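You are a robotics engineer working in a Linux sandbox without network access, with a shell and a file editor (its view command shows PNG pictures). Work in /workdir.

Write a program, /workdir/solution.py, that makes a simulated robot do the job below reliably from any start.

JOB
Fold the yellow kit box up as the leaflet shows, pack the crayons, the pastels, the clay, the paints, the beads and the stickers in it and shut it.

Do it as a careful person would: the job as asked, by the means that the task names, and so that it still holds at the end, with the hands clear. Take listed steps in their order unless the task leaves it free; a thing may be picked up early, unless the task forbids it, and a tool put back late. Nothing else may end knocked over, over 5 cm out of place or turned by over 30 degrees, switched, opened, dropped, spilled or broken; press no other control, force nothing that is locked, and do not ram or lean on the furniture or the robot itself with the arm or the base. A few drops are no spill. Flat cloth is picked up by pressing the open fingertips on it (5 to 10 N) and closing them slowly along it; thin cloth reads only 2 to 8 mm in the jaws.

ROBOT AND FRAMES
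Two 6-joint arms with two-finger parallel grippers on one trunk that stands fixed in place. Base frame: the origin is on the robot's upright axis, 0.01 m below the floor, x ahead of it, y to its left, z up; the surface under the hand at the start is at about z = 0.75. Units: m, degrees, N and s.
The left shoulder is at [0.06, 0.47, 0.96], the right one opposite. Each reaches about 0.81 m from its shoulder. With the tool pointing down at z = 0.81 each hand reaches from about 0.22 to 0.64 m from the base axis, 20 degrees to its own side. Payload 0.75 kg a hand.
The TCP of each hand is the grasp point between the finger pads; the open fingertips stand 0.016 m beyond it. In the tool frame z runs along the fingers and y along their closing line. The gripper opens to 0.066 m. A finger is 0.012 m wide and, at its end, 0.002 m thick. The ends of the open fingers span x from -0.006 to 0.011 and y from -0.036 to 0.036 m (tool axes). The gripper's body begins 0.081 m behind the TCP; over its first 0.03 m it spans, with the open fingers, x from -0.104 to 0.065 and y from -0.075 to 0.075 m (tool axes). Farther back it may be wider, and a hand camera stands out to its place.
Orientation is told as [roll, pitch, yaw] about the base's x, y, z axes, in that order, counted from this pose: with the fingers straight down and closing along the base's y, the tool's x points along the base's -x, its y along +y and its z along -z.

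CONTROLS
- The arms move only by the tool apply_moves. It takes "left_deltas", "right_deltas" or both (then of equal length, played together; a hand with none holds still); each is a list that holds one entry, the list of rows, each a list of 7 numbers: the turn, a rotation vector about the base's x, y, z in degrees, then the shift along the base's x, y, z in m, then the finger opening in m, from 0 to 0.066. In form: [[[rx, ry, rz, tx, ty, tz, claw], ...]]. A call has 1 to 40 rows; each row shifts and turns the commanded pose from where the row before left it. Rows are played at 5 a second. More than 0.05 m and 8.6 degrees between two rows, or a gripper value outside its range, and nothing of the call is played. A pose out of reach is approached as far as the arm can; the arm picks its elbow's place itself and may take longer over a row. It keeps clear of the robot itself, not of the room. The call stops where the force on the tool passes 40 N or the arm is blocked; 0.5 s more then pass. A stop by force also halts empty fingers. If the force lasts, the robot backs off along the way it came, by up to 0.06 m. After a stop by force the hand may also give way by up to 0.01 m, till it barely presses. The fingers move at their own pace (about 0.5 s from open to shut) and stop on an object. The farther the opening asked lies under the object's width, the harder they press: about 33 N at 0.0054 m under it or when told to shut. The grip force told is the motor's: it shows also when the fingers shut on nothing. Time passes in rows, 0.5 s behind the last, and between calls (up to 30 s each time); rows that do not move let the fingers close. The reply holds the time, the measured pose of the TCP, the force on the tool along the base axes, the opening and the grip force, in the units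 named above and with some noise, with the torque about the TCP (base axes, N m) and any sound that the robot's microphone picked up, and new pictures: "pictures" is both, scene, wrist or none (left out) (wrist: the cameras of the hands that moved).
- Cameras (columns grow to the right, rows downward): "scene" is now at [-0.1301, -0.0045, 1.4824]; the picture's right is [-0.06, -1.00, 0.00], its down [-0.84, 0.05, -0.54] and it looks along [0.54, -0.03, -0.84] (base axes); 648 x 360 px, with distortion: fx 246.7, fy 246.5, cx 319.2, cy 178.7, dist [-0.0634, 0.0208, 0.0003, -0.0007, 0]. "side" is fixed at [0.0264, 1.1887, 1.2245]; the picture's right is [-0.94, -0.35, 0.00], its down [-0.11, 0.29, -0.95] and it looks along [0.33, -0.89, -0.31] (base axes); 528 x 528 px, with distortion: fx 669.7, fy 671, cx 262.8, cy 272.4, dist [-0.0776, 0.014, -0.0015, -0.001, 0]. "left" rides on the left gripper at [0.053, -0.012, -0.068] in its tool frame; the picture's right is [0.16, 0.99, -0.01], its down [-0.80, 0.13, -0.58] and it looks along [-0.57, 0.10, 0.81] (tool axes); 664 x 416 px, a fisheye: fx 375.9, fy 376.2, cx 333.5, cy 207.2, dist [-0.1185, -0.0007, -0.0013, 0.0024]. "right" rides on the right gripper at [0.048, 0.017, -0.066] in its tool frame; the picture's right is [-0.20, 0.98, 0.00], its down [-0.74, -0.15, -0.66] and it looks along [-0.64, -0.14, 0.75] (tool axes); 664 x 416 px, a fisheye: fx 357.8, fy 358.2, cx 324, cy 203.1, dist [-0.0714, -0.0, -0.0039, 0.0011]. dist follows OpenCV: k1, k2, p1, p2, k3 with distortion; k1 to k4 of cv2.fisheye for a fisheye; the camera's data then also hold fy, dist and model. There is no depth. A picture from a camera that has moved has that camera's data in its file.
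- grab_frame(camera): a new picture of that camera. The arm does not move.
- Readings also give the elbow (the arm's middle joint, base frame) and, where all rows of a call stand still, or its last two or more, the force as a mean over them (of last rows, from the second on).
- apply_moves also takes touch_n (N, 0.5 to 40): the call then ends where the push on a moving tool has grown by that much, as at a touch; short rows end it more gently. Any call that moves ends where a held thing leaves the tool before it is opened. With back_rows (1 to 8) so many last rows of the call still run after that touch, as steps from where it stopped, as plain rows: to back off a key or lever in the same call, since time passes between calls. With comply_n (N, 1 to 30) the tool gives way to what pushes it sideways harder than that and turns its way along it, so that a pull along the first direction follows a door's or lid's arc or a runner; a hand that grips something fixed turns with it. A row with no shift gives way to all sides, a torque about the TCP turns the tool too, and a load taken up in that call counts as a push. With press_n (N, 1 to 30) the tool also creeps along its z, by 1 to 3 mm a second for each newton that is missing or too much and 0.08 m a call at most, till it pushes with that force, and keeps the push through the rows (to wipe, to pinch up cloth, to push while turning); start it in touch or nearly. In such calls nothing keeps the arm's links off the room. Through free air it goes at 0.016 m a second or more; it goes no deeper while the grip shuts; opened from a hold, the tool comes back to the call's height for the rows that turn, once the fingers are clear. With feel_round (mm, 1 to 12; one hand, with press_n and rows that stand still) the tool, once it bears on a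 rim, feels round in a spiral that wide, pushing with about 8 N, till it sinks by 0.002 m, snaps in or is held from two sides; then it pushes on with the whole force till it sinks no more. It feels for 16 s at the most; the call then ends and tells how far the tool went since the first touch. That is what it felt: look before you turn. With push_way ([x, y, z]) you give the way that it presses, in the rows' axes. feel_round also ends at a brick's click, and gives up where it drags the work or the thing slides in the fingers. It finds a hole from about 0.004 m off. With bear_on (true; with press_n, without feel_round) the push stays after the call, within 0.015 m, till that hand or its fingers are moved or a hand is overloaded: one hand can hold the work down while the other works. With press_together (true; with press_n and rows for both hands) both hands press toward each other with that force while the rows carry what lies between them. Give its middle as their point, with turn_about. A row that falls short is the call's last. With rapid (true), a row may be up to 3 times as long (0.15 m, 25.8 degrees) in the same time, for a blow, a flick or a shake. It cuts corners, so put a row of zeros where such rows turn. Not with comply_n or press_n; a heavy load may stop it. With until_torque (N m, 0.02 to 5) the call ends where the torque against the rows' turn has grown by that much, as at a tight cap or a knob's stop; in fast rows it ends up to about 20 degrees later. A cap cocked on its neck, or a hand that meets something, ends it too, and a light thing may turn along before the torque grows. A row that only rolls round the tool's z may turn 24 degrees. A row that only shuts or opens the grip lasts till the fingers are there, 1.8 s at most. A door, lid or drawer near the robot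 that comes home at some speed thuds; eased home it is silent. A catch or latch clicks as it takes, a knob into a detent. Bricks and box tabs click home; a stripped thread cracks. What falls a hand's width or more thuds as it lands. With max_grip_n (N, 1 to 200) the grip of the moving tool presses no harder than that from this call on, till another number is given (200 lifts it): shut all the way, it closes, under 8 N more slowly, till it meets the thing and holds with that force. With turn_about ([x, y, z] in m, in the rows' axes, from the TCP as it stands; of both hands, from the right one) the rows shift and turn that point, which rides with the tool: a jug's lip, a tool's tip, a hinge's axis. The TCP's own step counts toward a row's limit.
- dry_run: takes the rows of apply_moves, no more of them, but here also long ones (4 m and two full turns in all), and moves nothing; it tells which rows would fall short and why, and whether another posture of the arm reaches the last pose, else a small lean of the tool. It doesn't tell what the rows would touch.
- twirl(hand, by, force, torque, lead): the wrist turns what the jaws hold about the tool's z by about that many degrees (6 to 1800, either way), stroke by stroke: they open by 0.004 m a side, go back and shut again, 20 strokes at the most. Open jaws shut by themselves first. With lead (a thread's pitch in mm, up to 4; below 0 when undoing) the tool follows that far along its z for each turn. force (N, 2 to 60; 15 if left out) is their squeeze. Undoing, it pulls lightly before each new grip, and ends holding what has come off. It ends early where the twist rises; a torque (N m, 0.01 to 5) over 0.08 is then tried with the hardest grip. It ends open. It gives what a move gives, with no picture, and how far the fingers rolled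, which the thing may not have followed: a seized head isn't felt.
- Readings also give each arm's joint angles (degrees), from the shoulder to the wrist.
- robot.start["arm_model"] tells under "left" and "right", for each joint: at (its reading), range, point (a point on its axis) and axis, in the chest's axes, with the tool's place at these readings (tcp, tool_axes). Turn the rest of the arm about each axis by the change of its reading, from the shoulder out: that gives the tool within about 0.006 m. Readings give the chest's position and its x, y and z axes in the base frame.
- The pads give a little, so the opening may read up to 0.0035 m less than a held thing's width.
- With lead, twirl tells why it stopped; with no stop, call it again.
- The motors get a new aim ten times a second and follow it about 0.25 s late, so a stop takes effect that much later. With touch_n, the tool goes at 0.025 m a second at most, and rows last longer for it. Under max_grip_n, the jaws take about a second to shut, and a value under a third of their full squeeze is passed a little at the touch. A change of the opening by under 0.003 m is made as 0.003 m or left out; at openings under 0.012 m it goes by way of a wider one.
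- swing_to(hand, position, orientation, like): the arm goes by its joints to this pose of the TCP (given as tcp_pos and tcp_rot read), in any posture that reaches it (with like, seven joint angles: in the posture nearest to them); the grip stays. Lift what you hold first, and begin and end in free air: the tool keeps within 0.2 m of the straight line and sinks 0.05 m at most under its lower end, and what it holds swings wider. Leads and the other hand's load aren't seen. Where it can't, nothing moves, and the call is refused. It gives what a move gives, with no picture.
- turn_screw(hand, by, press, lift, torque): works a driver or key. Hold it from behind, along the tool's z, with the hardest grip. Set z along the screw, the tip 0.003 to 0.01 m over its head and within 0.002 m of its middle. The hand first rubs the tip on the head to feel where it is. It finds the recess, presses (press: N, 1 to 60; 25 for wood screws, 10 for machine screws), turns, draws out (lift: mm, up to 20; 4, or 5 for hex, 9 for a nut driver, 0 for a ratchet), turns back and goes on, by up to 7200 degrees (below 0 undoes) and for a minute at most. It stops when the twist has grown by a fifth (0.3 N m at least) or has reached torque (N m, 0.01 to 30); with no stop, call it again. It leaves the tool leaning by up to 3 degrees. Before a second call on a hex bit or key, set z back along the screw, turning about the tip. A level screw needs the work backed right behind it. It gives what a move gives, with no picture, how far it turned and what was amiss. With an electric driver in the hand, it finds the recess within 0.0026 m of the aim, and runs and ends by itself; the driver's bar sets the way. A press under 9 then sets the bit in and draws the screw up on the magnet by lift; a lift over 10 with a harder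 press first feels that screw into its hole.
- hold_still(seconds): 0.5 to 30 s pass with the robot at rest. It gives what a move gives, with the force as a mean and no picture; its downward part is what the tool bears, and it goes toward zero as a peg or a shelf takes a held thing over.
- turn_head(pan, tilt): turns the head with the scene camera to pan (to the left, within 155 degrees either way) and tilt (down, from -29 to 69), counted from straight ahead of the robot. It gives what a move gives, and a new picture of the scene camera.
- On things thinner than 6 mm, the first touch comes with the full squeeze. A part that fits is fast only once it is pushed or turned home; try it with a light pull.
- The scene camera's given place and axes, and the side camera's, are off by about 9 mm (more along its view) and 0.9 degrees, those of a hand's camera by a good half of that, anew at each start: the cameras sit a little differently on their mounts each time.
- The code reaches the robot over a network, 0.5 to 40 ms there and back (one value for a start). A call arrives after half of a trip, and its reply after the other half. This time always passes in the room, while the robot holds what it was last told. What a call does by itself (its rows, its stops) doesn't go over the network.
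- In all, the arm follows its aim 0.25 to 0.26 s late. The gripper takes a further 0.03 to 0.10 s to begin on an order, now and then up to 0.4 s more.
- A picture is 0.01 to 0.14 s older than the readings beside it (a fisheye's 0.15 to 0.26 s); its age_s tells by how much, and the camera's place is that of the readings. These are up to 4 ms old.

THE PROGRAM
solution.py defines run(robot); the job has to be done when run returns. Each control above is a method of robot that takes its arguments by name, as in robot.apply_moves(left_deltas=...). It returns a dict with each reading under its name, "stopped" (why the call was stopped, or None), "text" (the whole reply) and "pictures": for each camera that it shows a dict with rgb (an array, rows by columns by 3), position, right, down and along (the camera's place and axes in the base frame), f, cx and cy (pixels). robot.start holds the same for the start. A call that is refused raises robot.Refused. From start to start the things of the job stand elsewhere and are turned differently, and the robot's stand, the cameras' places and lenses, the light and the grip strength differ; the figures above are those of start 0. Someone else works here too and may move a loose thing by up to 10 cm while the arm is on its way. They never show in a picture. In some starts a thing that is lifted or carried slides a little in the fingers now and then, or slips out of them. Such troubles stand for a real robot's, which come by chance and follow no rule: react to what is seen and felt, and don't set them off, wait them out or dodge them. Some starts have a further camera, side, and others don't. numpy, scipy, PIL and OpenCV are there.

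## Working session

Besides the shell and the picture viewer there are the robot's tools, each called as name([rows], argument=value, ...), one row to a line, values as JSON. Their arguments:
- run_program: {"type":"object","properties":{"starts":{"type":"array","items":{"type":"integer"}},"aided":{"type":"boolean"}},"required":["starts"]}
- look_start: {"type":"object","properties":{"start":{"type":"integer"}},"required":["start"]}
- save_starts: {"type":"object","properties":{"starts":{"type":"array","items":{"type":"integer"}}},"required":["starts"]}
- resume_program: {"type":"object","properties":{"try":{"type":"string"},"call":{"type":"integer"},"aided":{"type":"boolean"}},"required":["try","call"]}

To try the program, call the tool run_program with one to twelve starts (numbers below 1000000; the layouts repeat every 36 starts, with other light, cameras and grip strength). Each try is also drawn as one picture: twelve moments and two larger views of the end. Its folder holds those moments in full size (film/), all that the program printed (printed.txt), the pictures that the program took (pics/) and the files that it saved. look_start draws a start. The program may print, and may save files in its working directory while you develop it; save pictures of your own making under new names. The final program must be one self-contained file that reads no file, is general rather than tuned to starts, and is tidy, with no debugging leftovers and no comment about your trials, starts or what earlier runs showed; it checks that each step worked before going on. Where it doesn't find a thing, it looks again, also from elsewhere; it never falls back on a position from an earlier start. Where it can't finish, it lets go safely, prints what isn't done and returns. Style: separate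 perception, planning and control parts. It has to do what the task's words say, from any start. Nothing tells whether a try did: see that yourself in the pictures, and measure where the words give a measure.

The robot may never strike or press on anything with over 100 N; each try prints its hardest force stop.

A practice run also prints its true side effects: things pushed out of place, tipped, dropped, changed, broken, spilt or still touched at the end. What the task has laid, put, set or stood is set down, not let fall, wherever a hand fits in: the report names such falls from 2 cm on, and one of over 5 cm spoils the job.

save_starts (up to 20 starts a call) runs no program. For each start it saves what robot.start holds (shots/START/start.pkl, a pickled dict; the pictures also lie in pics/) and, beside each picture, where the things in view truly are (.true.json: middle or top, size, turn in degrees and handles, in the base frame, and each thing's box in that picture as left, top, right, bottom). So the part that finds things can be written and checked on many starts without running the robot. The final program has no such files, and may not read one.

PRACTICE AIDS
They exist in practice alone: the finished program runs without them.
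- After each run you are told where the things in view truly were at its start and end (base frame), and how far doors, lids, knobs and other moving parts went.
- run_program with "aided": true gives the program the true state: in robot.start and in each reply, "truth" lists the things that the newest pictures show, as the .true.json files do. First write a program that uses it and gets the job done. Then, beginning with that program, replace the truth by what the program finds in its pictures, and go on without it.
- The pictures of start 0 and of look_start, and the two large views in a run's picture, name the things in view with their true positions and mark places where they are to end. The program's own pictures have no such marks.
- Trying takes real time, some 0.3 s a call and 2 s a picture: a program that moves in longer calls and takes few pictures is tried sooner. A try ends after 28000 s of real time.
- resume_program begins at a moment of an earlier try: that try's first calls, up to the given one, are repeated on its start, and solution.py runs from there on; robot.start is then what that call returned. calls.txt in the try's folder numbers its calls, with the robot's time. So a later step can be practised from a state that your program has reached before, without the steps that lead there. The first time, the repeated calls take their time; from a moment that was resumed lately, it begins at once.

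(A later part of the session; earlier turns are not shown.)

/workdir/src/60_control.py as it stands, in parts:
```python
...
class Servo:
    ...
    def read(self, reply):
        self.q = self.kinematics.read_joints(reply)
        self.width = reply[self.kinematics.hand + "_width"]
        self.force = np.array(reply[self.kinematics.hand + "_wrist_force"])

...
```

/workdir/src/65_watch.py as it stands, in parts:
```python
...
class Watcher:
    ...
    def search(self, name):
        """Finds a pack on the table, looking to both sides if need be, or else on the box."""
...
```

View /workdir/runs/080_start1008/film.png

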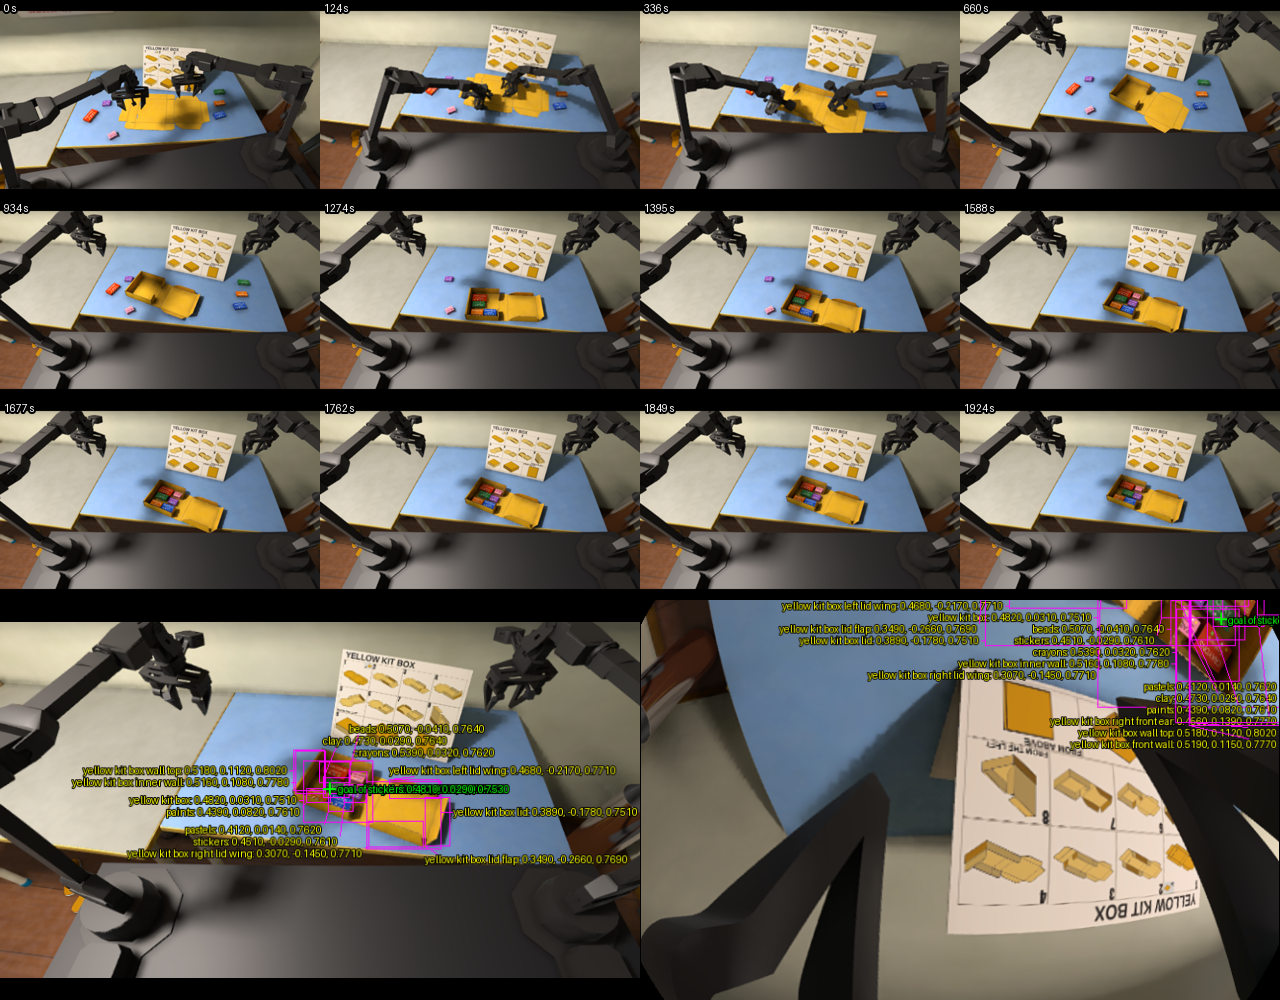

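```bash
cd /workdir; ls runs/080_start1008 runs/080_start1008/film; ls runs/080_start1008/pics | grep -v json | tail -90 | tr '\n' ' '; tail -5 runs/080_start1008/calls.txt; grep -n -i stop runs/080_start1008/calls.txt | head; echo; ls runs/080_start1017/pics | grep -v json | tail -80 | tr '\n' ' '; grep -n -i stop runs/080_start1017/calls.txt | head; cat mont.py; cat src/devwrap.py
```

```text
runs/080_start1008:
calls.txt
film
film.png
pics
printed.txt
solution.py

runs/080_start1008/film:
00_0s.png
01_124s.png
02_336s.png
03_660s.png
04_934s.png
05_1274s.png
06_1395s.png
07_1588s.png
08_1677s.png
09_1762s.png
10_1849s.png
11_1924s.png
462_scene.png 464_left.png 465_right.png 467_scene.png 470_left.png 485_scene.png 488_left.png 511_left.png 513_scene.png 516_right.png 540_left.png 542_scene.png 545_right.png 570_left.png 572_scene.png 575_right.png 600_left.png 602_scene.png 604_scene.png 606_left.png 607_right.png 610_left.png 613_left.png 617_left.png 627_scene.png 629_left.png 630_right.png 632_scene.png 634_scene.png 636_left.png 637_right.png 640_left.png 651_scene.png 653_left.png 654_right.png 656_scene.png 659_left.png 682_left.png 684_scene.png 687_left.png 707_left.png 709_scene.png 711_left.png 712_right.png 715_left.png 730_scene.png 732_scene.png 734_left.png 735_right.png 738_left.png 753_scene.png 755_scene.png 757_left.png 758_right.png 761_left.png 779_scene.png 781_scene.png 783_left.png 784_right.png 787_left.png 798_scene.png 800_scene.png 802_left.png 803_right.png 806_left.png 819_scene.png 821_scene.png 823_left.png 824_right.png 827_left.png 841_scene.png 843_scene.png 845_left.png 846_right.png 849_left.png 863_scene.png 865_scene.png 867_left.png 868_right.png 871_left.png 886_scene.png 888_scene.png 890_left.png 891_right.png 894_left.png 909_scene.png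 911_scene.png 913_left.png 914_right.png 917_left.png 877 1913.2 s apply_moves
878 1913.2 s grab_frame
879 1916.3 s apply_moves
880 1918.8 s apply_moves
881 1924.4 s apply_moves

375_scene.png 377_left.png 378_right.png 388_scene.png 390_left.png 391_right.png 425_scene.png 427_left.png 428_right.png 436_scene.png 438_left.png 439_right.png 441_scene.png 444_right.png 466_left.png 469_scene.png 472_right.png 496_left.png 499_scene.png 502_right.png 525_left.png 527_scene.png 530_left.png 554_left.png 568_scene.png 570_scene.png 572_left.png 573_right.png 577_left.png 580_right.png 583_left.png 597_scene.png 599_scene.png 601_left.png 602_right.png 606_left.png 609_right.png 612_left.png 624_scene.png 626_scene.png 628_left.png 629_right.png 633_left.png 636_right.png 639_left.png 652_scene.png 654_scene.png 656_left.png 657_right.png 661_left.png 664_right.png 667_left.png 681_scene.png 683_scene.png 685_left.png 686_right.png 690_left.png 693_right.png 696_left.png 707_scene.png 709_scene.png 711_left.png 712_right.png 716_left.png 719_right.png 722_left.png 731_scene.png 733_scene.png 735_left.png 736_right.png 740_left.png 743_right.png 746_left.png 758_scene.png 760_scene.png 762_left.png 763_right.png 767_left.png 770_right.png 773_left.png import sys,cv2,numpy as np,glob
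# usage: mont.py out cols scale files...
out,cols,sc=sys.argv[1],int(sys.argv[2]),float(sys.argv[3])
ims=[]
for f in sys.argv[4:]:
    im=cv2.imread(f)
    if '_left' in f or '_right' in f: im=im[::-1,::-1].copy()
    k=min(664/im.shape[1],416/im.shape[0]); im=cv2.resize(im,None,fx=k*sc,fy=k*sc,interpolation=cv2.INTER_AREA if k*sc<1 else cv2.INTER_CUBIC)
    c=np.zeros((int(416*sc)+1,int(664*sc)+1,3),np.uint8); c[:im.shape[0],:im.shape[1]]=(255*(im/255.)**0.75).astype(np.uint8)
    cv2.putText(c,f.split('/')[-1][:-4],(3,12),0,0.45,(0,255,0),1); ims.append(c)
while len(ims)%cols: ims.append(np.zeros_like(ims[0]))
cv2.imwrite(out,np.vstack([np.hstack(ims[i:i+cols]) for i in range(0,len(ims),cols)]))
import pickle, time, base64, traceback
np.set_printoptions(precision=1, suppress=True, linewidth=200)
class Recorder:
    """dev only: logs every call and checkpoints"""
    def __init__(s, robot, n0=0):
        s.r = robot; s.start = robot.start; s.Refused = robot.Refused; s.n = n0; s.log = []; s.marks = {}; s.ctx = None; s.truth = robot.start.get('truth'); s.lines = []
        s.rec('start', {}, robot.start)
    def rec(s, name, kw, res):
        e = {k: v for k, v in res.items() if k not in ('pictures', 'text')}
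        e['pictures'] = {c: {k: v for k, v in p.items() if k != 'rgb'} for c, p in res.get('pictures', {}).items()}
        e['extra'] = [l for l in res['text'].split('\n') if not l.startswith(('left', 'right', 'chest', 'head', 'time', 'taken', 'stops so far'))]
        e.update(n=s.n, call=name, kw=kw)
        if e['extra']: s.say('!', ' '.join(e['extra']).replace('the force on the tool passed its limit', 'FORCE').split('the hardest at')[-1][:70])
        if s.ctx:
            a = s.ctx; e['state'] = a.world.state.copy(); e['mounts'] = dict(a.world.mounts); e['things'] = {k: tuple(v) for k, v in a.world.things.items()}
            e['servo'] = {h: dict(q=v.q, w=v.width, target=tuple(v.target), lean=v.lean.copy(), bias=v.bias.copy(), command=v.command) for h, v in a.servos.items()}
        if res.get('truth'): s.truth = res['truth']
        if 'time_s' in res: s.last = res
        s.log.append(e)
    def say(s, *a): s.lines.append(f'[{s.n}] ' + ' '.join(map(str, a)))
    def __getattr__(s, name):
        def f(**kw):
            res = getattr(s.r, name)(**kw); s.n += 1; s.rec(name, kw, res); return res
        return f
    def mark(s, name, extra=None):
        a = s.ctx
        s.marks[name] = pickle.loads(pickle.dumps(dict(n=s.n, extra=extra, world=(a.world.state, a.world.covariance, a.world.mounts), things={k: tuple(v) for k, v in a.world.things.items()}, offset=s.__dict__.get('offset'), outline=a.world.table_outline, casts=a.world.casts,
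            servo={h: dict(q=v.q, width=v.width, target=tuple(v.target), lean=v.lean, bias=v.bias, command=v.command) for h, v in a.servos.items()})))
        s.say('== mark', name, 't', s.last['time_s'] if 'last' in s.__dict__ else '')
    def save(s):
        pickle.dump(dict(log=s.log, marks=s.marks), open('log.pkl', 'wb')); open('say.txt', 'w').write('\n'.join(s.lines) + '\n')
def restore(robot, M):
    rec = Recorder(robot, M.get('n', 0)); w = World({h: Kinematics(h) for h in HANDS})
    if 'world' in M: w.state, w.covariance, w.mounts = M['world']
    w.things = {k: Solid(*v) for k, v in M.get('things', {}).items()}; rec.offset = M.get('offset'); w.table_outline = M.get('outline', w.table_outline); w.casts = M.get('casts', {})
    if 'servo' in M:
        a = Arms.__new__(Arms); a.overloaded = []; a.robot, a.world, a.servos, a.offsets, a.clicks = rec, w, {}, dict.fromkeys(HANDS, 0 * Z), 0
        for h, d in M['servo'].items():
            v = Servo.__new__(Servo); v.__dict__.update(d, kinematics=w.kinematics[h], target=Row(*d['target'])); a.servos[h] = v
    else: a = Arms(rec, w)
    rec.ctx = a
    global R; R = rec
    return a
def _push(self):
    compliance = np.stack([self.kinematics.deflection(self.q, axis) for axis in np.eye(6)[:3]], 1)
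    return np.linalg.lstsq(compliance, self.loaded(self.target) - self.q, rcond=None)[0]
Servo.push = _push; Servo.force = np.zeros(3)
def tell(tag, *hands):
    a = R.ctx; B = inverse(a.world.box)
    for h in hands:
        R.say(tag, h[0], 'at', transform(B, a.tip(h)[:3, 3]) / MM, 'miss', B[:3, :3] @ a.miss(h) / MM, 'push', B[:3, :3] @ a.servos[h].push(), 'F', np.round(B[:3, :3] @ R.last[h + '_wrist_force']).astype(int), 'w %.0f' % (a.servos[h].width / MM))
def short(n): return ''.join(x[0] for x in n.replace('yellow kit box ', '').split())
def snap(tag, *cams):
    for c in cams: R.grab_frame(camera=c)
    if R.truth:
        b = [t for t in R.truth if t['name'] == 'yellow kit box']
        R.say(tag, 'TRUE', *['tilt %s' % t['tilt'] for t in b if t['tilt']], ' '.join(sorted('%s=%.1f' % (short(t['name']), t['now']) for t in R.truth if abs(t.get('now', 0)) > .5 and not (short(t['name']) in ('fw', 'iw', 'wt', 'lfe', 'rfe', 'ls', 'rs') and R.ctx.world.angles['lid flap'] > 1))))
def run(robot):
    global SAVED
    if robot.start.get('time_s', 1) == 0 and 'MOCK' not in globals(): SAVED = base64.b64encode(pickle.dumps({}))
    a = restore(robot, pickle.loads(base64.b64decode(SAVED)))
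    try: experiment(a, a.world)
    except Exception as e: R.say('Traceback', *['%s:%d' % (f.name, f.lineno) for f in traceback.extract_tb(e.__traceback__)[-6:]], repr(e)[:150])
    finally: R.save()
def tool(w, p, pointing, closing, off=0):
    z = unit(pointing); y = unit(np.array(closing) - z * (z @ closing))
    return w.box @ pose(np.array(p) * MM - y * off, np.stack([np.cross(y, z), y, z], 1))
def lean(d, a): return -Z * np.cos(a * DEG) - unit(d) * np.sin(a * DEG)
def now(n): return ([x['now'] for x in R.truth if x['name'].endswith(n)] + [np.nan])[0]
def spy(job, pics=()):
    play, begin = job.play, job.begin
    def wrapped(phase, W=None, *more, **kw):
        if not W: return
        r = play(phase, W, *more, **kw)
        if phase in pics and phase in W.stroke: tell(phase, W.hand); snap(phase, W.hand)
        return r
    def begun(*plans):
        R.say('plan', plans[0].make.func.__name__[:9], *['%s %.2f %s' % (p.hand[0], p.cost, [v for k, v in p.make.keywords.items() if k not in ('motion', 'bend', 'press', 'pack')]) for p in plans]); return begin(*plans)
    def surveyed(expected=None, before=None, busy=None, survey=job.watcher.survey):
        n = len(R.log); s0 = job.world.state.copy(); views = survey(expected, before, busy); R.log[-1]['survey'] = (s0, expected, before, busy, list(job.world.locked)); check(n, expected); return views
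    def inspected(name, near, inspect=job.watcher.inspect):
        p = inspect(name, near); T = [t for t in R.truth or () if t['name'] == name]; w = R.ctx.world
        R.log[-1]['inspect'] = (name, tuple(near), p and tuple(p))
        if p and T and 'MOCK' not in globals():
            c = transform(R.offset, T[0]['centre'])
            R.say('pack', name, 'err', (p.pose[:3, 3] - c) / MM, 'turn %.0f' % ((np.arctan2(p.pose[1, 0], p.pose[0, 0]) / DEG - T[0].get('turn', T[0].get('yaw', 0)) + 45) % 90 - 45), 'w %.0f' % (p.size[1] / MM), 'in box', transform(inverse(w.box), c) / MM)
        else: R.say('pack', name, bool(p), bool(T))
        return p
    job.play, job.begin, job.watcher.survey, job.watcher.inspect = wrapped, begun, surveyed, inspected
    return job
SYNC = False
def check(n, expected):
    w = R.ctx.world; T = list({t['name']: t for e in R.log[n:] if e['pictures'] for t in e.get('truth', ())}.values())
    if 'MOCK' in globals() or not T: return R.say('seen', *['%s=%.0f' % (short(k), w.angles[k] / DEG) for k in expected or ()])
    A = {t['name'][15:]: t['now'] * DEG for t in T if 'now' in t}
    B = R.offset @ true_pose(T, {**w.angles, **A}); D = inverse(B) @ w.box
    R.say('seen err %.1f %.1f %.1f' % (D[0, 3] / MM, D[1, 3] / MM, D[1, 0] / DEG), *['%s=%.0f/%.0f' % (short(k), w.angles[k] / DEG, A.get(k, np.nan) / DEG) for k in HINGES if k in (expected or ()) or abs(A.get(k, w.angles[k]) - w.angles[k]) > 6 * DEG])
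    R.log[-1]['true'] = (B, A, expected)
    if SYNC: w.expect(A); w.state[w.slots['box'][2:5]] = np.arctan2(B[1, 0], B[0, 0]), B[0, 3], B[1, 3]
def true_pose(T, angles):
    F = panel_frames(angles); A = []; B = []
    for t in T:
        n = t['name'].replace('yellow kit box ', '')
        if n == 'yellow kit box': A.append((0, 0)); B.append(t['centre'][:2])
        if n in HINGES: A.append(transform(F[n], PANELS[n].pivot)[:2]); B.append(t['pivot'][:2])
    A = np.array(A); B = np.array(B); a = A - A.mean(0); b = B - B.mean(0)
    M = pose(axes=rotation(Z * np.arctan2((a[:, 0] * b[:, 1] - a[:, 1] * b[:, 0]).sum(), (a * b).sum()))); M[:2, 3] = B.mean(0) - M[:2, :2] @ A.mean(0)
    return M
def calibrated(a):
    Watcher(a).calibrate(); w = a.world; R.offset = w.box @ inverse(pose(w.table * Z) @ true_pose(R.start['truth'], {})); R.mark('cal')
    T = {t['name']: t for t in R.start['truth']}
    R.say('table %.4f' % w.table, 'leaflet' in w.things, *[(transform(inverse(R.offset), w.things[n].pose[:3, 3]) - T[n]['centre'])[:2] / MM if n in w.things and n in T else n for n in PACKS])
```

```bash
cd /workdir && P=runs/080_start1008/pics; python3 mont.py /tmp/a.png 3 0.75 $P/511_left.png $P/540_left.png $P/707_left.png $P/709_scene.png $P/711_left.png $P/712_right.png $P/715_left.png $P/738_left.png $P/894_left.png; P=runs/080_start1017/pics; python3 mont.py /tmp/b.png 3 0.75 $P/525_left.png $P/530_left.png $P/554_left.png $P/572_left.png $P/577_left.png $P/580_right.png $P/583_left.png $P/606_left.png $P/773_left.png
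```

```text
(no output)
```

View /tmp/a.png

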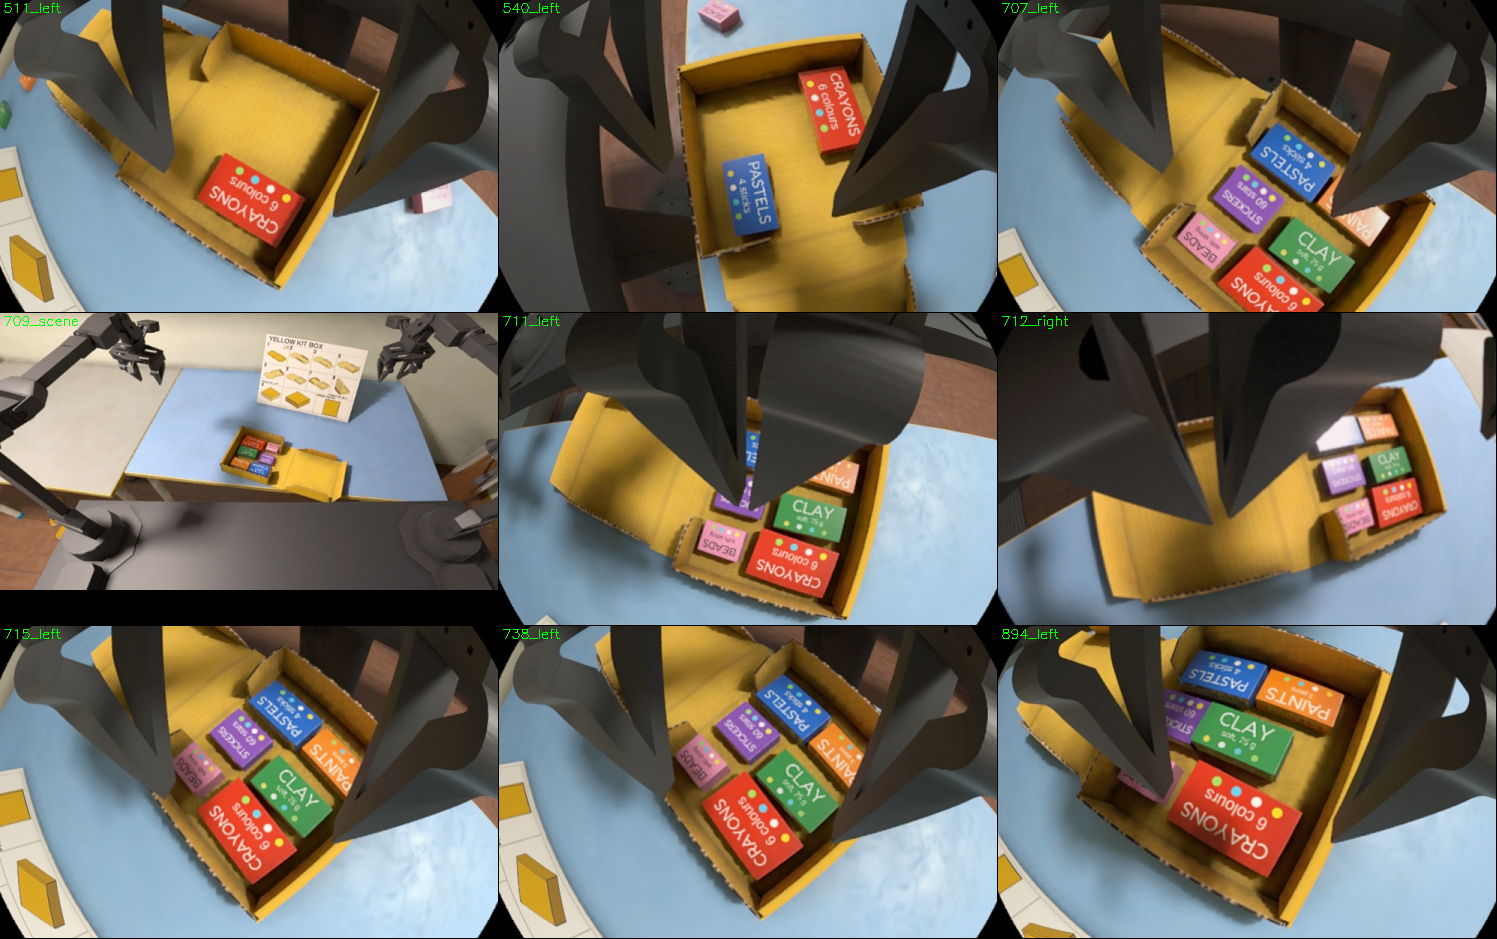

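View /tmp/b.png

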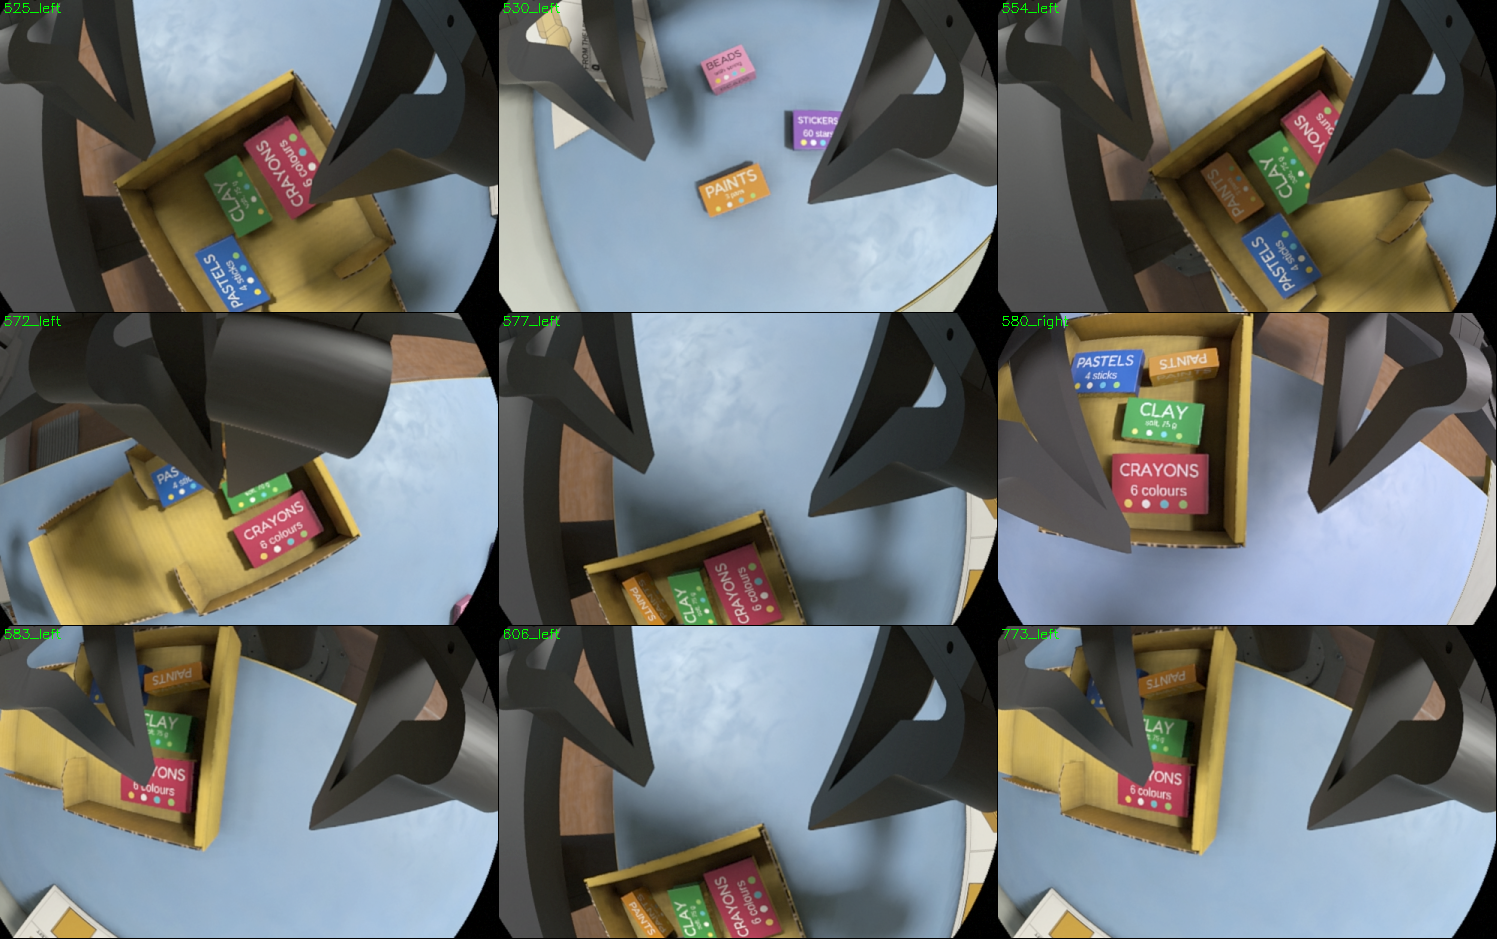

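```bash
cd /workdir && ls -d runs/07[3-9]* | wc -l; ls *.py; du -sh runs; python3 - <<'EOF'
import glob,re,numpy as np,collections
SL={"crayons": (-47, -26), "clay": (9, -31), "paints": (56, -38),"beads": (-54, 53), "stickers": (-3, 52), "pastels": (52, 40)}
E=collections.defaultdict(list)
for d in sorted(glob.glob('runs/07[5-9]*')):
    try: L=open(d+'/say.txt').read().split('\n')
    except: continue
    moves=sum('plan handling' in l for l in L)
    for l in L:
        m=re.search(r'\[(\d+)\] pack (\w+) err \[(.*?)\] turn (\S+) w (\S+) in box \[(.*?)\]',l)
        if m:
            e=np.array(m[3].split(),float); b=np.array(m[6].split(),float)
            if abs(b[:2]).max()<95: E[m[2]].append((*e[:2],float(m[4]),*(b[:2]-SL[m[2]]),d[5:],m[1]))
    if moves!=6: print(d,moves,[l for l in L if 'FAILED' in l and ('pack' in l or 'left the' in l)])
for k,v in E.items():
    a=np.array([x[:5] for x in v]); r=np.hypot(a[:,0],a[:,1]); t=np.hypot(a[:,3],a[:,4])
    print(k,len(a),'est err pct50/90/99/max',np.percentile(r,[50,90,99,100]).round(1),'turn',np.percentile(abs(a[:,2]),[50,90,100]),'true off x',np.percentile(a[:,3],[0,5,50,95,100]).round(0),'y',np.percentile(a[:,4],[0,5,50,95,100]).round(0))
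    print('   bad:',[(x[5],x[6],round(float(y))) for x,y in zip(v,r) if y>7])
EOF
```

```text
40
a_.py
build.py
calls.py
col.py
col2.py
col3.py
d1.py
d2.py
dbg.py
dev.py
ed.py
f2.py
fing.py
fitkin.py
fitkin2.py
fitservo.py
fl.py
flat.py
fmap.py
force.py
fs.py
geo0.py
hz.py
lay.py
lib.py
mock.py
mont.py
ph.py
pk.py
pk2.py
pk3.py
pl.py
plot.py
sm.py
solution.py
st.py
stops.py
study.py
sv.py
t1.py
t10.py
t11.py
t12.py
t13.py
t14.py
t15.py
t16.py
t17.py
t2.py
t3.py
t4.py
t5.py
t6.py
t7.py
t8.py
t9.py
tk.py
top.py
wl.py
wrapl.py
wz.py
6.1G	runs
runs/075_start65 0 []
runs/076_start65 0 []
runs/077_start121 11 ['[403] FAILED the fingers have missed the pack', '[571] FAILED a finger has come down on a pack']
runs/077_start124 7 ['[468] FAILED a finger has come down on a pack']
runs/077_start130 14 ['[689] FAILED a finger has come down on a pack', '[701] FAILED a finger has come down on a pack', '[718] FAILED a finger has come down on a pack', '[731] FAILED a finger has come down on a pack', '[747] FAILED a finger has come down on a pack', '[760] FAILED a finger has come down on a pack', '[775] FAILED a finger has come down on a pack', '[791] FAILED a finger has come down on a pack', '[806] FAILED a finger has come down on a pack']
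runs/077_start133 8 ['[449] FAILED the fingers have missed the pack', '[644] FAILED stopped in row 1 (right hand): the held thing left the tool; the commanded pose ']
runs/077_start139 7 ['[465] FAILED stopped in row 4 (left hand): the held thing left the tool; the commanded pose i']
runs/077_start88 7 ['[585] FAILED stopped in row 4 (right hand): the held thing left the tool; the commanded pose ']
runs/078_start144 7 ['[559] FAILED the fingers have missed the pack']
runs/078_start146 0 []
runs/078_start147 8 ['[420] FAILED stopped in row 8 (right hand): the held thing left the tool; the commanded pose ', '[506] FAILED the fingers have missed the pack']
runs/078_start149 7 ['[614] FAILED the fingers have missed the pack']
runs/078_start152 7 ['[499] FAILED the fingers have missed the pack']
crayons 73 est err pct50/90/99/max [ 1.4  3.2  8.7 10.2] turn [0. 1. 4.] true off x [-6. -4. -1.  2.  4.] y [-5. -4. -1.  4.  6.]
   bad: [('077_start121', '513', 8), ('078_start152', '564', 10)]
paints 66 est err pct50/90/99/max [ 1.2  2.9  6.6 10. ] turn [ 0.  1. 18.] true off x [-8. -5.  0.  3.  4.] y [-6. -4.  0.  6.  7.]
   bad: [('077_start124', '462', 10)]
beads 69 est err pct50/90/99/max [1.4 2.6 4.2 4.9] turn [1. 1. 2.] true off x [-6. -4. -1.  3.  5.] y [-9. -7.  0.  5.  6.]
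   bad: []
pastels 69 est err pct50/90/99/max [1.1 2.3 3.1 3.5] turn [1. 1. 2.] true off x [-7. -4.  0.  3.  8.] y [-5. -4.  1.  6.  9.]
   bad: []
clay 69 est err pct50/90/99/max [1.2 2.3 3.2 3.4] turn [1. 1. 5.] true off x [-20.  -9.   0.   3.   6.] y [-5. -4.  1.  7.  9.]
   bad: []
stickers 68 est err pct50/90/99/max [1.4 2.2 2.7 2.9] turn [1. 1. 2.] true off x [-8. -5.  0.  3.  8.] y [-5. -4. -0.  6.  7.]
   bad: []
```

```bash
cd /workdir && grep -E 'pack|FAILED|plan hand|plan drag|mark|hop@|seen' runs/077_start130/say.txt | sed -n '/mark w/,$p' | cut -c1-150 | head -60; grep -E 'pack|FAILED|plan hand|plan drag|mark|hop@|seen' runs/077_start124/say.txt | sed -n '/mark w/,$p' | cut -c1-150 | head -20; cat pk3.py
```

```text
[468] == mark w t 1125.0
[468] plan dragging l 0.16 ['left side', -0.05, 0, 1]
[481] seen err 2.9 -0.9 -0.2 lf=51/59 rbe=107/88
[486] pack crayons err [ 3.3 -2.9  1.2] turn 0 w 50 in box [ -92.9 -473.7    7.8]
[486] plan handling l 0.09 [0, -1]
[492] hop@ 2.8
[511] pack crayons err [-3.2 -4.1  1.2] turn 1 w 48 in box [-50.7 -27.4  10.8]
[519] pack clay err [1.5 0.  0.7] turn 0 w 34 in box [  58.6 -423.1    9.8]
[519] plan handling l 1.64 [12, 1]
[526] hop@ 3.2
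[542] pack clay err [-2.1  1.5  0.7] turn 1 w 34 in box [  6.1 -31.   12.8]
[550] pack paints err [ 2.8 -0.2  0.2] turn 0 w 32 in box [  79.7 -517.6    8.8]
[564] pack paints err [ 3.6 -1.6  0.2] turn 1 w 31 in box [  -3.1 -542.5    8.8]
[564] plan handling l 0.71 [0, -1]
[571] hop@ -0.6
[585] pack paints err [-1.3 -3.1  0.2] turn -0 w 31 in box [ 52.7 -39.   11.8]
[590] pack pastels err [-6.9 -0.4  0.8] turn 0 w 44 in box [-168.   305.6    8.8]
[590] plan handling r 0.13 [0, 1]
[600] hop@ 8.6
[613] pack pastels err [-2.9  0.4  0.7] turn 0 w 41 in box [51.  44.3 11.8]
[620] seen err 3.5 -0.4 -0.3 lf=51/59 rbe=107/88
[624] plan dragging l 0.16 ['left side', -0.05, -18, 1]
[638] seen err 2.4 -1.0 -0.2 lf=50/59 rbe=107/88
[643] pack beads err [-7.3  2.1  0.8] turn -1 w 41 in box [-32.7 385.    9.8]
[656] pack beads err [-7.6  0.6  0.8] turn -1 w 40 in box [-113.6  418.6    9.8]
[656] plan handling r 0.10 [-12, 1]
[663] hop@ 8.4
[677] pack beads err [-2.   2.3  0.7] turn 1 w 38 in box [-57.2  53.9  12.8]
[682] pack stickers err [-6.7  0.6  0.3] turn 0 w 40 in box [-183.6  464.4    7.8]
[682] plan handling r 0.03 [0, 1]
[689] hop@ 9.9
[689] FAILED a finger has come down on a pack
[696] pack stickers err [-6.8  0.9  0.3] turn 0 w 40 in box [-183.6  464.4    7.8]
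[696] plan handling r 0.03 [0, 1]
[701] hop@ 9.8
[701] FAILED a finger has come down on a pack
[708] pack stickers err [-6.7  0.6  0.3] turn 0 w 40 in box [-183.6  464.4    7.8]
[708] plan handling r 0.03 [0, 1]
[718] hop@ 10.2
[718] FAILED a finger has come down on a pack
[725] pack stickers err [-6.5  0.4  0.3] turn 1 w 40 in box [-183.6  464.4    7.8]
[725] plan handling r 0.03 [0, 1]
[731] hop@ 9.9
[731] FAILED a finger has come down on a pack
[738] pack stickers err [-6.4  0.6  0.3] turn 0 w 40 in box [-183.6  464.4    7.8]
[738] plan handling r 0.03 [0, 1]
[747] hop@ 9.9
[747] FAILED a finger has come down on a pack
[754] pack stickers err [-6.7  0.6  0.3] turn 0 w 40 in box [-183.6  464.4    7.8]
[754] plan handling r 0.03 [0, 1]
[760] hop@ 10.0
[760] FAILED a finger has come down on a pack
[767] pack stickers err [-6.6  0.7  0.3] turn 0 w 40 in box [-183.6  464.4    7.8]
[767] plan handling r 0.03 [0, 1]
[775] hop@ 10.1
[775] FAILED a finger has come down on a pack
[782] pack stickers err [-6.8  0.5  0.3] turn 0 w 40 in box [-183.6  464.4    7.8]
[782] plan handling r 0.03 [0, 1]
[791] hop@ 9.9
[791] FAILED a finger has come down on a pack
[375] == mark w t 869.4
[375] plan dragging l 0.05 ['right side', -0.05, 0, -1]
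[386] seen err 1.0 -0.4 0.2 lf=52/58
[391] pack pastels err [ 1.2 -1.2  2.2] turn 0 w 38 in box [ -37.7 -351.6    7.3]
[391] plan handling l 0.07 [-12, -1]
[399] hop@ -2.1
[413] pack pastels err [0.6 0.6 2.2] turn 1 w 38 in box [52.2 40.8 10.3]
[418] pack clay err [-1.3 -0.6  2.2] turn -0 w 32 in box [-163.  -382.7    8.3]
[418] plan handling l 0.10 [12, -1]
[426] hop@ -1.0
[438] pack clay err [-0.3 -0.3  2.2] turn -1 w 32 in box [  9.6 -32.9  11.3]
[443] pack paints err [-0.1 -1.1  0.7] turn -0 w 30 in box [-278.8 -391.6    8.3]
[443] plan handling l 0.48 [0, -1]
[450] hop@ 0.0
[462] pack paints err [-4.8 -8.8  0.7] turn -18 w 35 in box [ 56.7 -43.3  11.3]
[462] plan handling l 0.09 [0, -1]
[468] hop@ 9.2
[468] FAILED a finger has come down on a pack
[477] seen err 0.7 -0.3 0.1
[481] plan dragging l 0.04 ['right side', -0.05, 0, -1]
# pk3.py pattern [every]: head camera pack detection against the truth
from lib import *
for d in sorted(glob.glob(f'runs/{sys.argv[1]}')):
    P=pickle.load(open(d+'/log.pkl','rb')); M=P['marks'].get('cal')
    if not M: continue
    out={}; tot=0
    S=[x for x in logged(d[5:]) if x[1].camera=='scene' and x[0]['n']>M['n']]
    for e,v,w in S[::int(sys.argv[2]) if len(sys.argv)>2 else 4]:
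        nxt=[x for x in P['log'] if x['n']>e['n']+1]
        if nxt: w.state=nxt[0]['state']
        v=v.balanced(M['casts']['scene']); w.table_outline=M['outline']; w.things={k:Solid(*x) for k,x in e['things'].items()}
        T={t['name']:transform(M['offset'],t['centre']) for t in e['truth'] if t['name'] in PACKS}
        T={n:c for n,c in T.items() if np.abs(transform(inverse(w.box),c)[:2]).max()>.09}
        F=find_packs(v,w,[n for n in PACKS if n in T]); tot+=len(T)
        for n in T:
            if n not in F: out.setdefault(n,[]).append(e['n'])
            elif np.linalg.norm((F[n].pose[:3,3]-T[n])[:2])>.02: out.setdefault(n+'!',[]).append(e['n'])
    print(d[5:],tot,out,flush=True)
```

```bash
cd /workdir && cat lib.py pk2.py; cat src/e20.py; cat q.sh sm.py
```

```text
import os; os.environ['OMP_NUM_THREADS']=os.environ['OPENBLAS_NUM_THREADS']='1'
import glob,pickle,json,sys,time
for f in sorted(glob.glob('/workdir/src/[0-9]*.py')): exec(compile(open(f).read(),f,'exec'))
np.set_printoptions(precision=2,suppress=True,linewidth=200)
from dev import truth,true_box,shot
from plot import plot,grid
KIN={h:Kinematics(h) for h in HANDS}
def views_of(e,cams=('left','right','scene')):
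    return [View(c,p,{h:KIN[h].read_joints(e) for h in HANDS},{h:e[h+'_width'] for h in HANDS}) for c,p in e.get('pictures',{}).items() if c in cams]
def logged(run,upto=1e9):
    """[(entry, View, World)] for every picture that a run took"""
    d=sorted(glob.glob(f'/workdir/runs/{run}*'))[0]; P=pickle.load(open(d+'/log.pkl','rb')); L=P['log']; files=[f for f in sorted(glob.glob(d+'/pics/*.png'),key=lambda f:int(os.path.basename(f).split('_')[0])) if '/000_' not in f and 'side' not in f]
    E=[e for e in L[1:] if e['pictures']]; out=[]
    for e,f in zip(E,files[-len(E):]):
        if e['n']>upto: break
        c=[c for c in e['pictures'] if c!='side'][0]; assert c in f; p=dict(e['pictures'][c],rgb=cv2.imread(f)[...,::-1]); w=World(KIN); w.state=e['state'].copy(); w.mounts=e['mounts']
        out.append((e,View(c,p,{h:e['servo'][h]['q'] for h in HANDS},{h:e['servo'][h]['w'] for h in HANDS}),w))
    return out
_CASTS=pickle.load(open('/workdir/casts.pkl','rb')) if os.path.exists('/workdir/casts.pkl') else {}
def casts_of(path):
    """colour casts of the start to which a run folder or file belongs"""
    i=int(re.findall(r'_start(\d+)',path)[0])
    if i not in _CASTS:
        for d in sorted(glob.glob(f'/workdir/runs/*_start{i}'))[::-1]:
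            if not os.path.exists(d+'/log.pkl'): continue
            M=pickle.load(open(d+'/log.pkl','rb'))['marks'].get('cal')
            if not M: continue
            if M.get('casts'): _CASTS[i]=M['casts']; break
            V=[v for e,v,w in logged(os.path.basename(d),M['n'])]; w=World(KIN); w.state=M['world'][0]
            V=V[[v.camera for v in V].index('scene'):]
            c={'scene':typical_colour(V[:1],PLATE_POINTS)}; scene=V[0].balanced(c['scene'])
            table=transform(w.box,(EDGE_POINTS+.05*EDGE_OUTWARDS)[BLANK_RIM]); table=table[sample(scene.mask('table'),scene.project(scene.given_pose,table))>.9]
            for h in HANDS: c[h]=typical_colour([v for v in V if v.camera==h],table)/typical_colour([scene],table)
            _CASTS[i]=c; break
        else: _CASTS[i]={}
        pickle.dump(_CASTS,open('/workdir/casts.pkl','wb'))
    return _CASTS[i]
# pack fit errors: close views and head views
from pk import *
E=[]
for run,n,v,w,name,near,T in inspections(sys.argv[1]):
    p=find_pack_near(v,w,name,near)
    if p and T: E.append(np.r_[(p.pose[:3,3]-T[0])[:2]/MM,(np.arctan2(p.pose[1,0],p.pose[0,0])/DEG-T[1]+90)%180-90,(p.size[:2]-sorted(T[2][:2])[::-1])/MM])
    if T and (not p or np.abs(E[-1]).max()>7): print(run[9:],n,name,p and E[-1].round(0),'%.2f'%plainness(v,w,name,p),end='; ')
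E=np.array(E); print('\n',len(E),np.median(E,0).round(1),np.percentile(np.abs(E),[50,90,98],axis=0).round(1).tolist())
def experiment(a, w):
    j = spy(Job(a), SPY)
    parts = dict(cal=lambda: calibrated(a), **{t: partial(j.fold_box, [g]) for t, g in zip(['s', 'e', 'f1', 'f2', 'b', 'w'], FOLDING)}, p=j.pack_box, l=j.shut_box)
    done = pickle.loads(base64.b64decode(SAVED)).get('name')
    if done in ('f2', 'b', 'w', 'p'): w.locked = list(LOCK_FRONT.outcome); w.expect({k: v * DEG for k, v in LOCK_FRONT.outcome.items()})
    if done == 'p': j.watcher.packed = set(PACKS); j.watcher.survey()
    for tag in list(parts)[list(parts).index(done) + 1 if done else 0:]:
        parts[tag]()
        if tag != 'cal': R.mark(tag)
        if tag == UNTIL: break
SPY = ('meet', 'hold'); TRIES = 2
UNTIL = ''
# sh q.sh run_start [from-call [to-call]] : compact say.txt
python3 - "$@" <<'P'
import sys,glob,re
d=glob.glob(f'runs/{sys.argv[1]}')[0]; a=int(sys.argv[2]) if len(sys.argv)>2 else 0; b=int(sys.argv[3]) if len(sys.argv)>3 else 9999
out=''
for l in open(d+'/say.txt'):
    m=re.match(r'\[(\d+)\] (.*)',l)
    if not m or not a<=int(m[1])<=b or m[2].startswith('agreeing'): continue
    t=re.sub(r' +',' ',m[2]).replace('[ ','[').replace("'",'').replace(', ',',')
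    if t.startswith(('hop','wedge','rise','pressed')): out+=' |'+t.replace('wedge ','W').replace('hop ','h').replace(' z ','/').replace('rise ','R').replace(' in ','/')
    else: out+=f'\n{m[1]} '+t[:170]
print(out)
P
# sm.py pattern : one summary per try
import sys,glob,re
for d in sorted(glob.glob(f'/workdir/runs/{sys.argv[1]}')):
    L=open(d+'/say.txt').read().split('\n'); marks=[l.split()[3] for l in L if '== mark' in l]
    ev=[re.sub(r' +',' ',l)[:110] for l in L if 'FAILED' in l or 'Traceback' in l or ' ! ' in l and 'click' not in l and 'left the tool' not in l]
    plans=[l.split()[2][:6] for l in L if '] plan ' in l]
    n={k:plans.count(k) for k in dict.fromkeys(plans)}; normal=dict(flap_f=5,ear_fo=4,front_=2,handli=6,lid_li=1,lid_sw=1)
    print(d.split('/')[-1],marks[-1] if marks else None,' '.join(f'{k}={v}' for k,v in n.items() if normal.get(k)!=v))
    for e in ev: print('    ',e)
```

save_starts(starts=[1008,1017])

```text
shots/1008: start.pkl, pics/000_scene.true.json, pics/000_right.true.json, pics/000_left.true.json, pics/000_side.true.json
shots/1017: start.pkl, pics/000_scene.true.json, pics/000_right.true.json, pics/000_left.true.json, pics/000_side.true.json
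```

```bash
cd /workdir && cat pk.py; cat runs/080_start1017/pics/554_left.json; ls runs/080_start1017/pics | grep png | head -26 | tr '\n' ' '
```

```text
# inspect cases: pk.py pattern  (all)  |  pk.py run:n ...
from sv import *
def inspections(pat):
    for d in sorted(glob.glob(f'/workdir/runs/{pat}')):
        P=pickle.load(open(d+'/log.pkl','rb')); L=P['log']
        files=[f for f in sorted(glob.glob(d+'/pics/*.png'),key=lambda f:int(os.path.basename(f).split('_')[0])) if '/000_' not in f and 'side' not in f]
        E=[e for e in L[1:] if e['pictures']]; M=next(iter(P['marks'].values()),None)
        for e,f in zip(E,files[-len(E):]):
            if 'inspect' in e and M:
                w=World(KIN); w.state=e['state'].copy(); w.mounts=e['mounts']; w.table_outline=M['outline']; name,near,_=e['inspect']
                T=[t for t in e.get('truth',()) if t['name']==name]
                yield os.path.basename(d),e['n'],view_of(e,f),w,name,Solid(*near),T and M['offset'] is not None and (transform(M['offset'],T[0]['centre']),T[0]['yaw'],T[0]['size'])
if __name__=='__main__':
    ims=[]
    for a in sys.argv[1:]:
        pat,*ns=a.split(':')
        for run,n,v,w,name,near,T in inspections(pat):
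            if ns and str(n) not in ns: continue
            p=find_pack_near(v,w,name,near)
            err=p and T and np.r_[(p.pose[:3,3]-T[0])[:2]/MM,(np.arctan2(p.pose[1,0],p.pose[0,0])/DEG-T[1]+45)%90-45,(p.size[1]-min(T[2][:2]))/MM]
            if not ns: print(name[:3],"%.2f"%plainness(v,w,name,p),end="; ")
            if ns or not p or (T and np.abs(err).max()>4):
                print(run,n,name,err); im=overlay(w,v,False)
                for s,c in ((near,(255,255,255)),(p,(0,255,0))):
                    if s:
                        for q in v.project(w.eye(v),corners(s)): cv2.circle(im,tuple(np.round(q).astype(int)),3,c,-1)
                pal=np.array([(0,0,255),(255,0,0),(0,200,0),(0,120,255),(200,150,255),(160,0,120),(200,170,120),(0,220,220),(128,128,128),(0,0,0)],np.uint8)
                ims.append(np.vstack([im[:260,130:530],pal[v.labels][:260,130:530]]))
    if ims: cv2.imwrite('v/m.png',cv2.resize(np.hstack(ims[:6]),None,fx=.65,fy=.65,interpolation=cv2.INTER_AREA))
{"position": [0.341, 0.0048, 1.0085], "right": [-0.9522, 0.2536, 0.17], "down": [0.2685, 0.9606, 0.0708], "along": [-0.1454, 0.1131, -0.9829], "f": 349.6, "cx": 351.9, "cy": 211.7, "fy": 350.0, "dist": [-0.0686, 0.0052, -0.0033, 0.003], "model": "fisheye", "age_s": 0.209}000_left.png 000_right.png 000_scene.png 000_side.png 001_left.png 002_right.png 004_scene.png 006_scene.png 009_left.png 011_left.png 014_left.png 016_left.png 019_left.png 022_left.png 024_left.png 028_right.png 031_right.png 034_right.png 036_right.png 039_right.png 041_right.png 044_right.png 085_scene.png 087_left.png 088_right.png 126_scene.png 
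```

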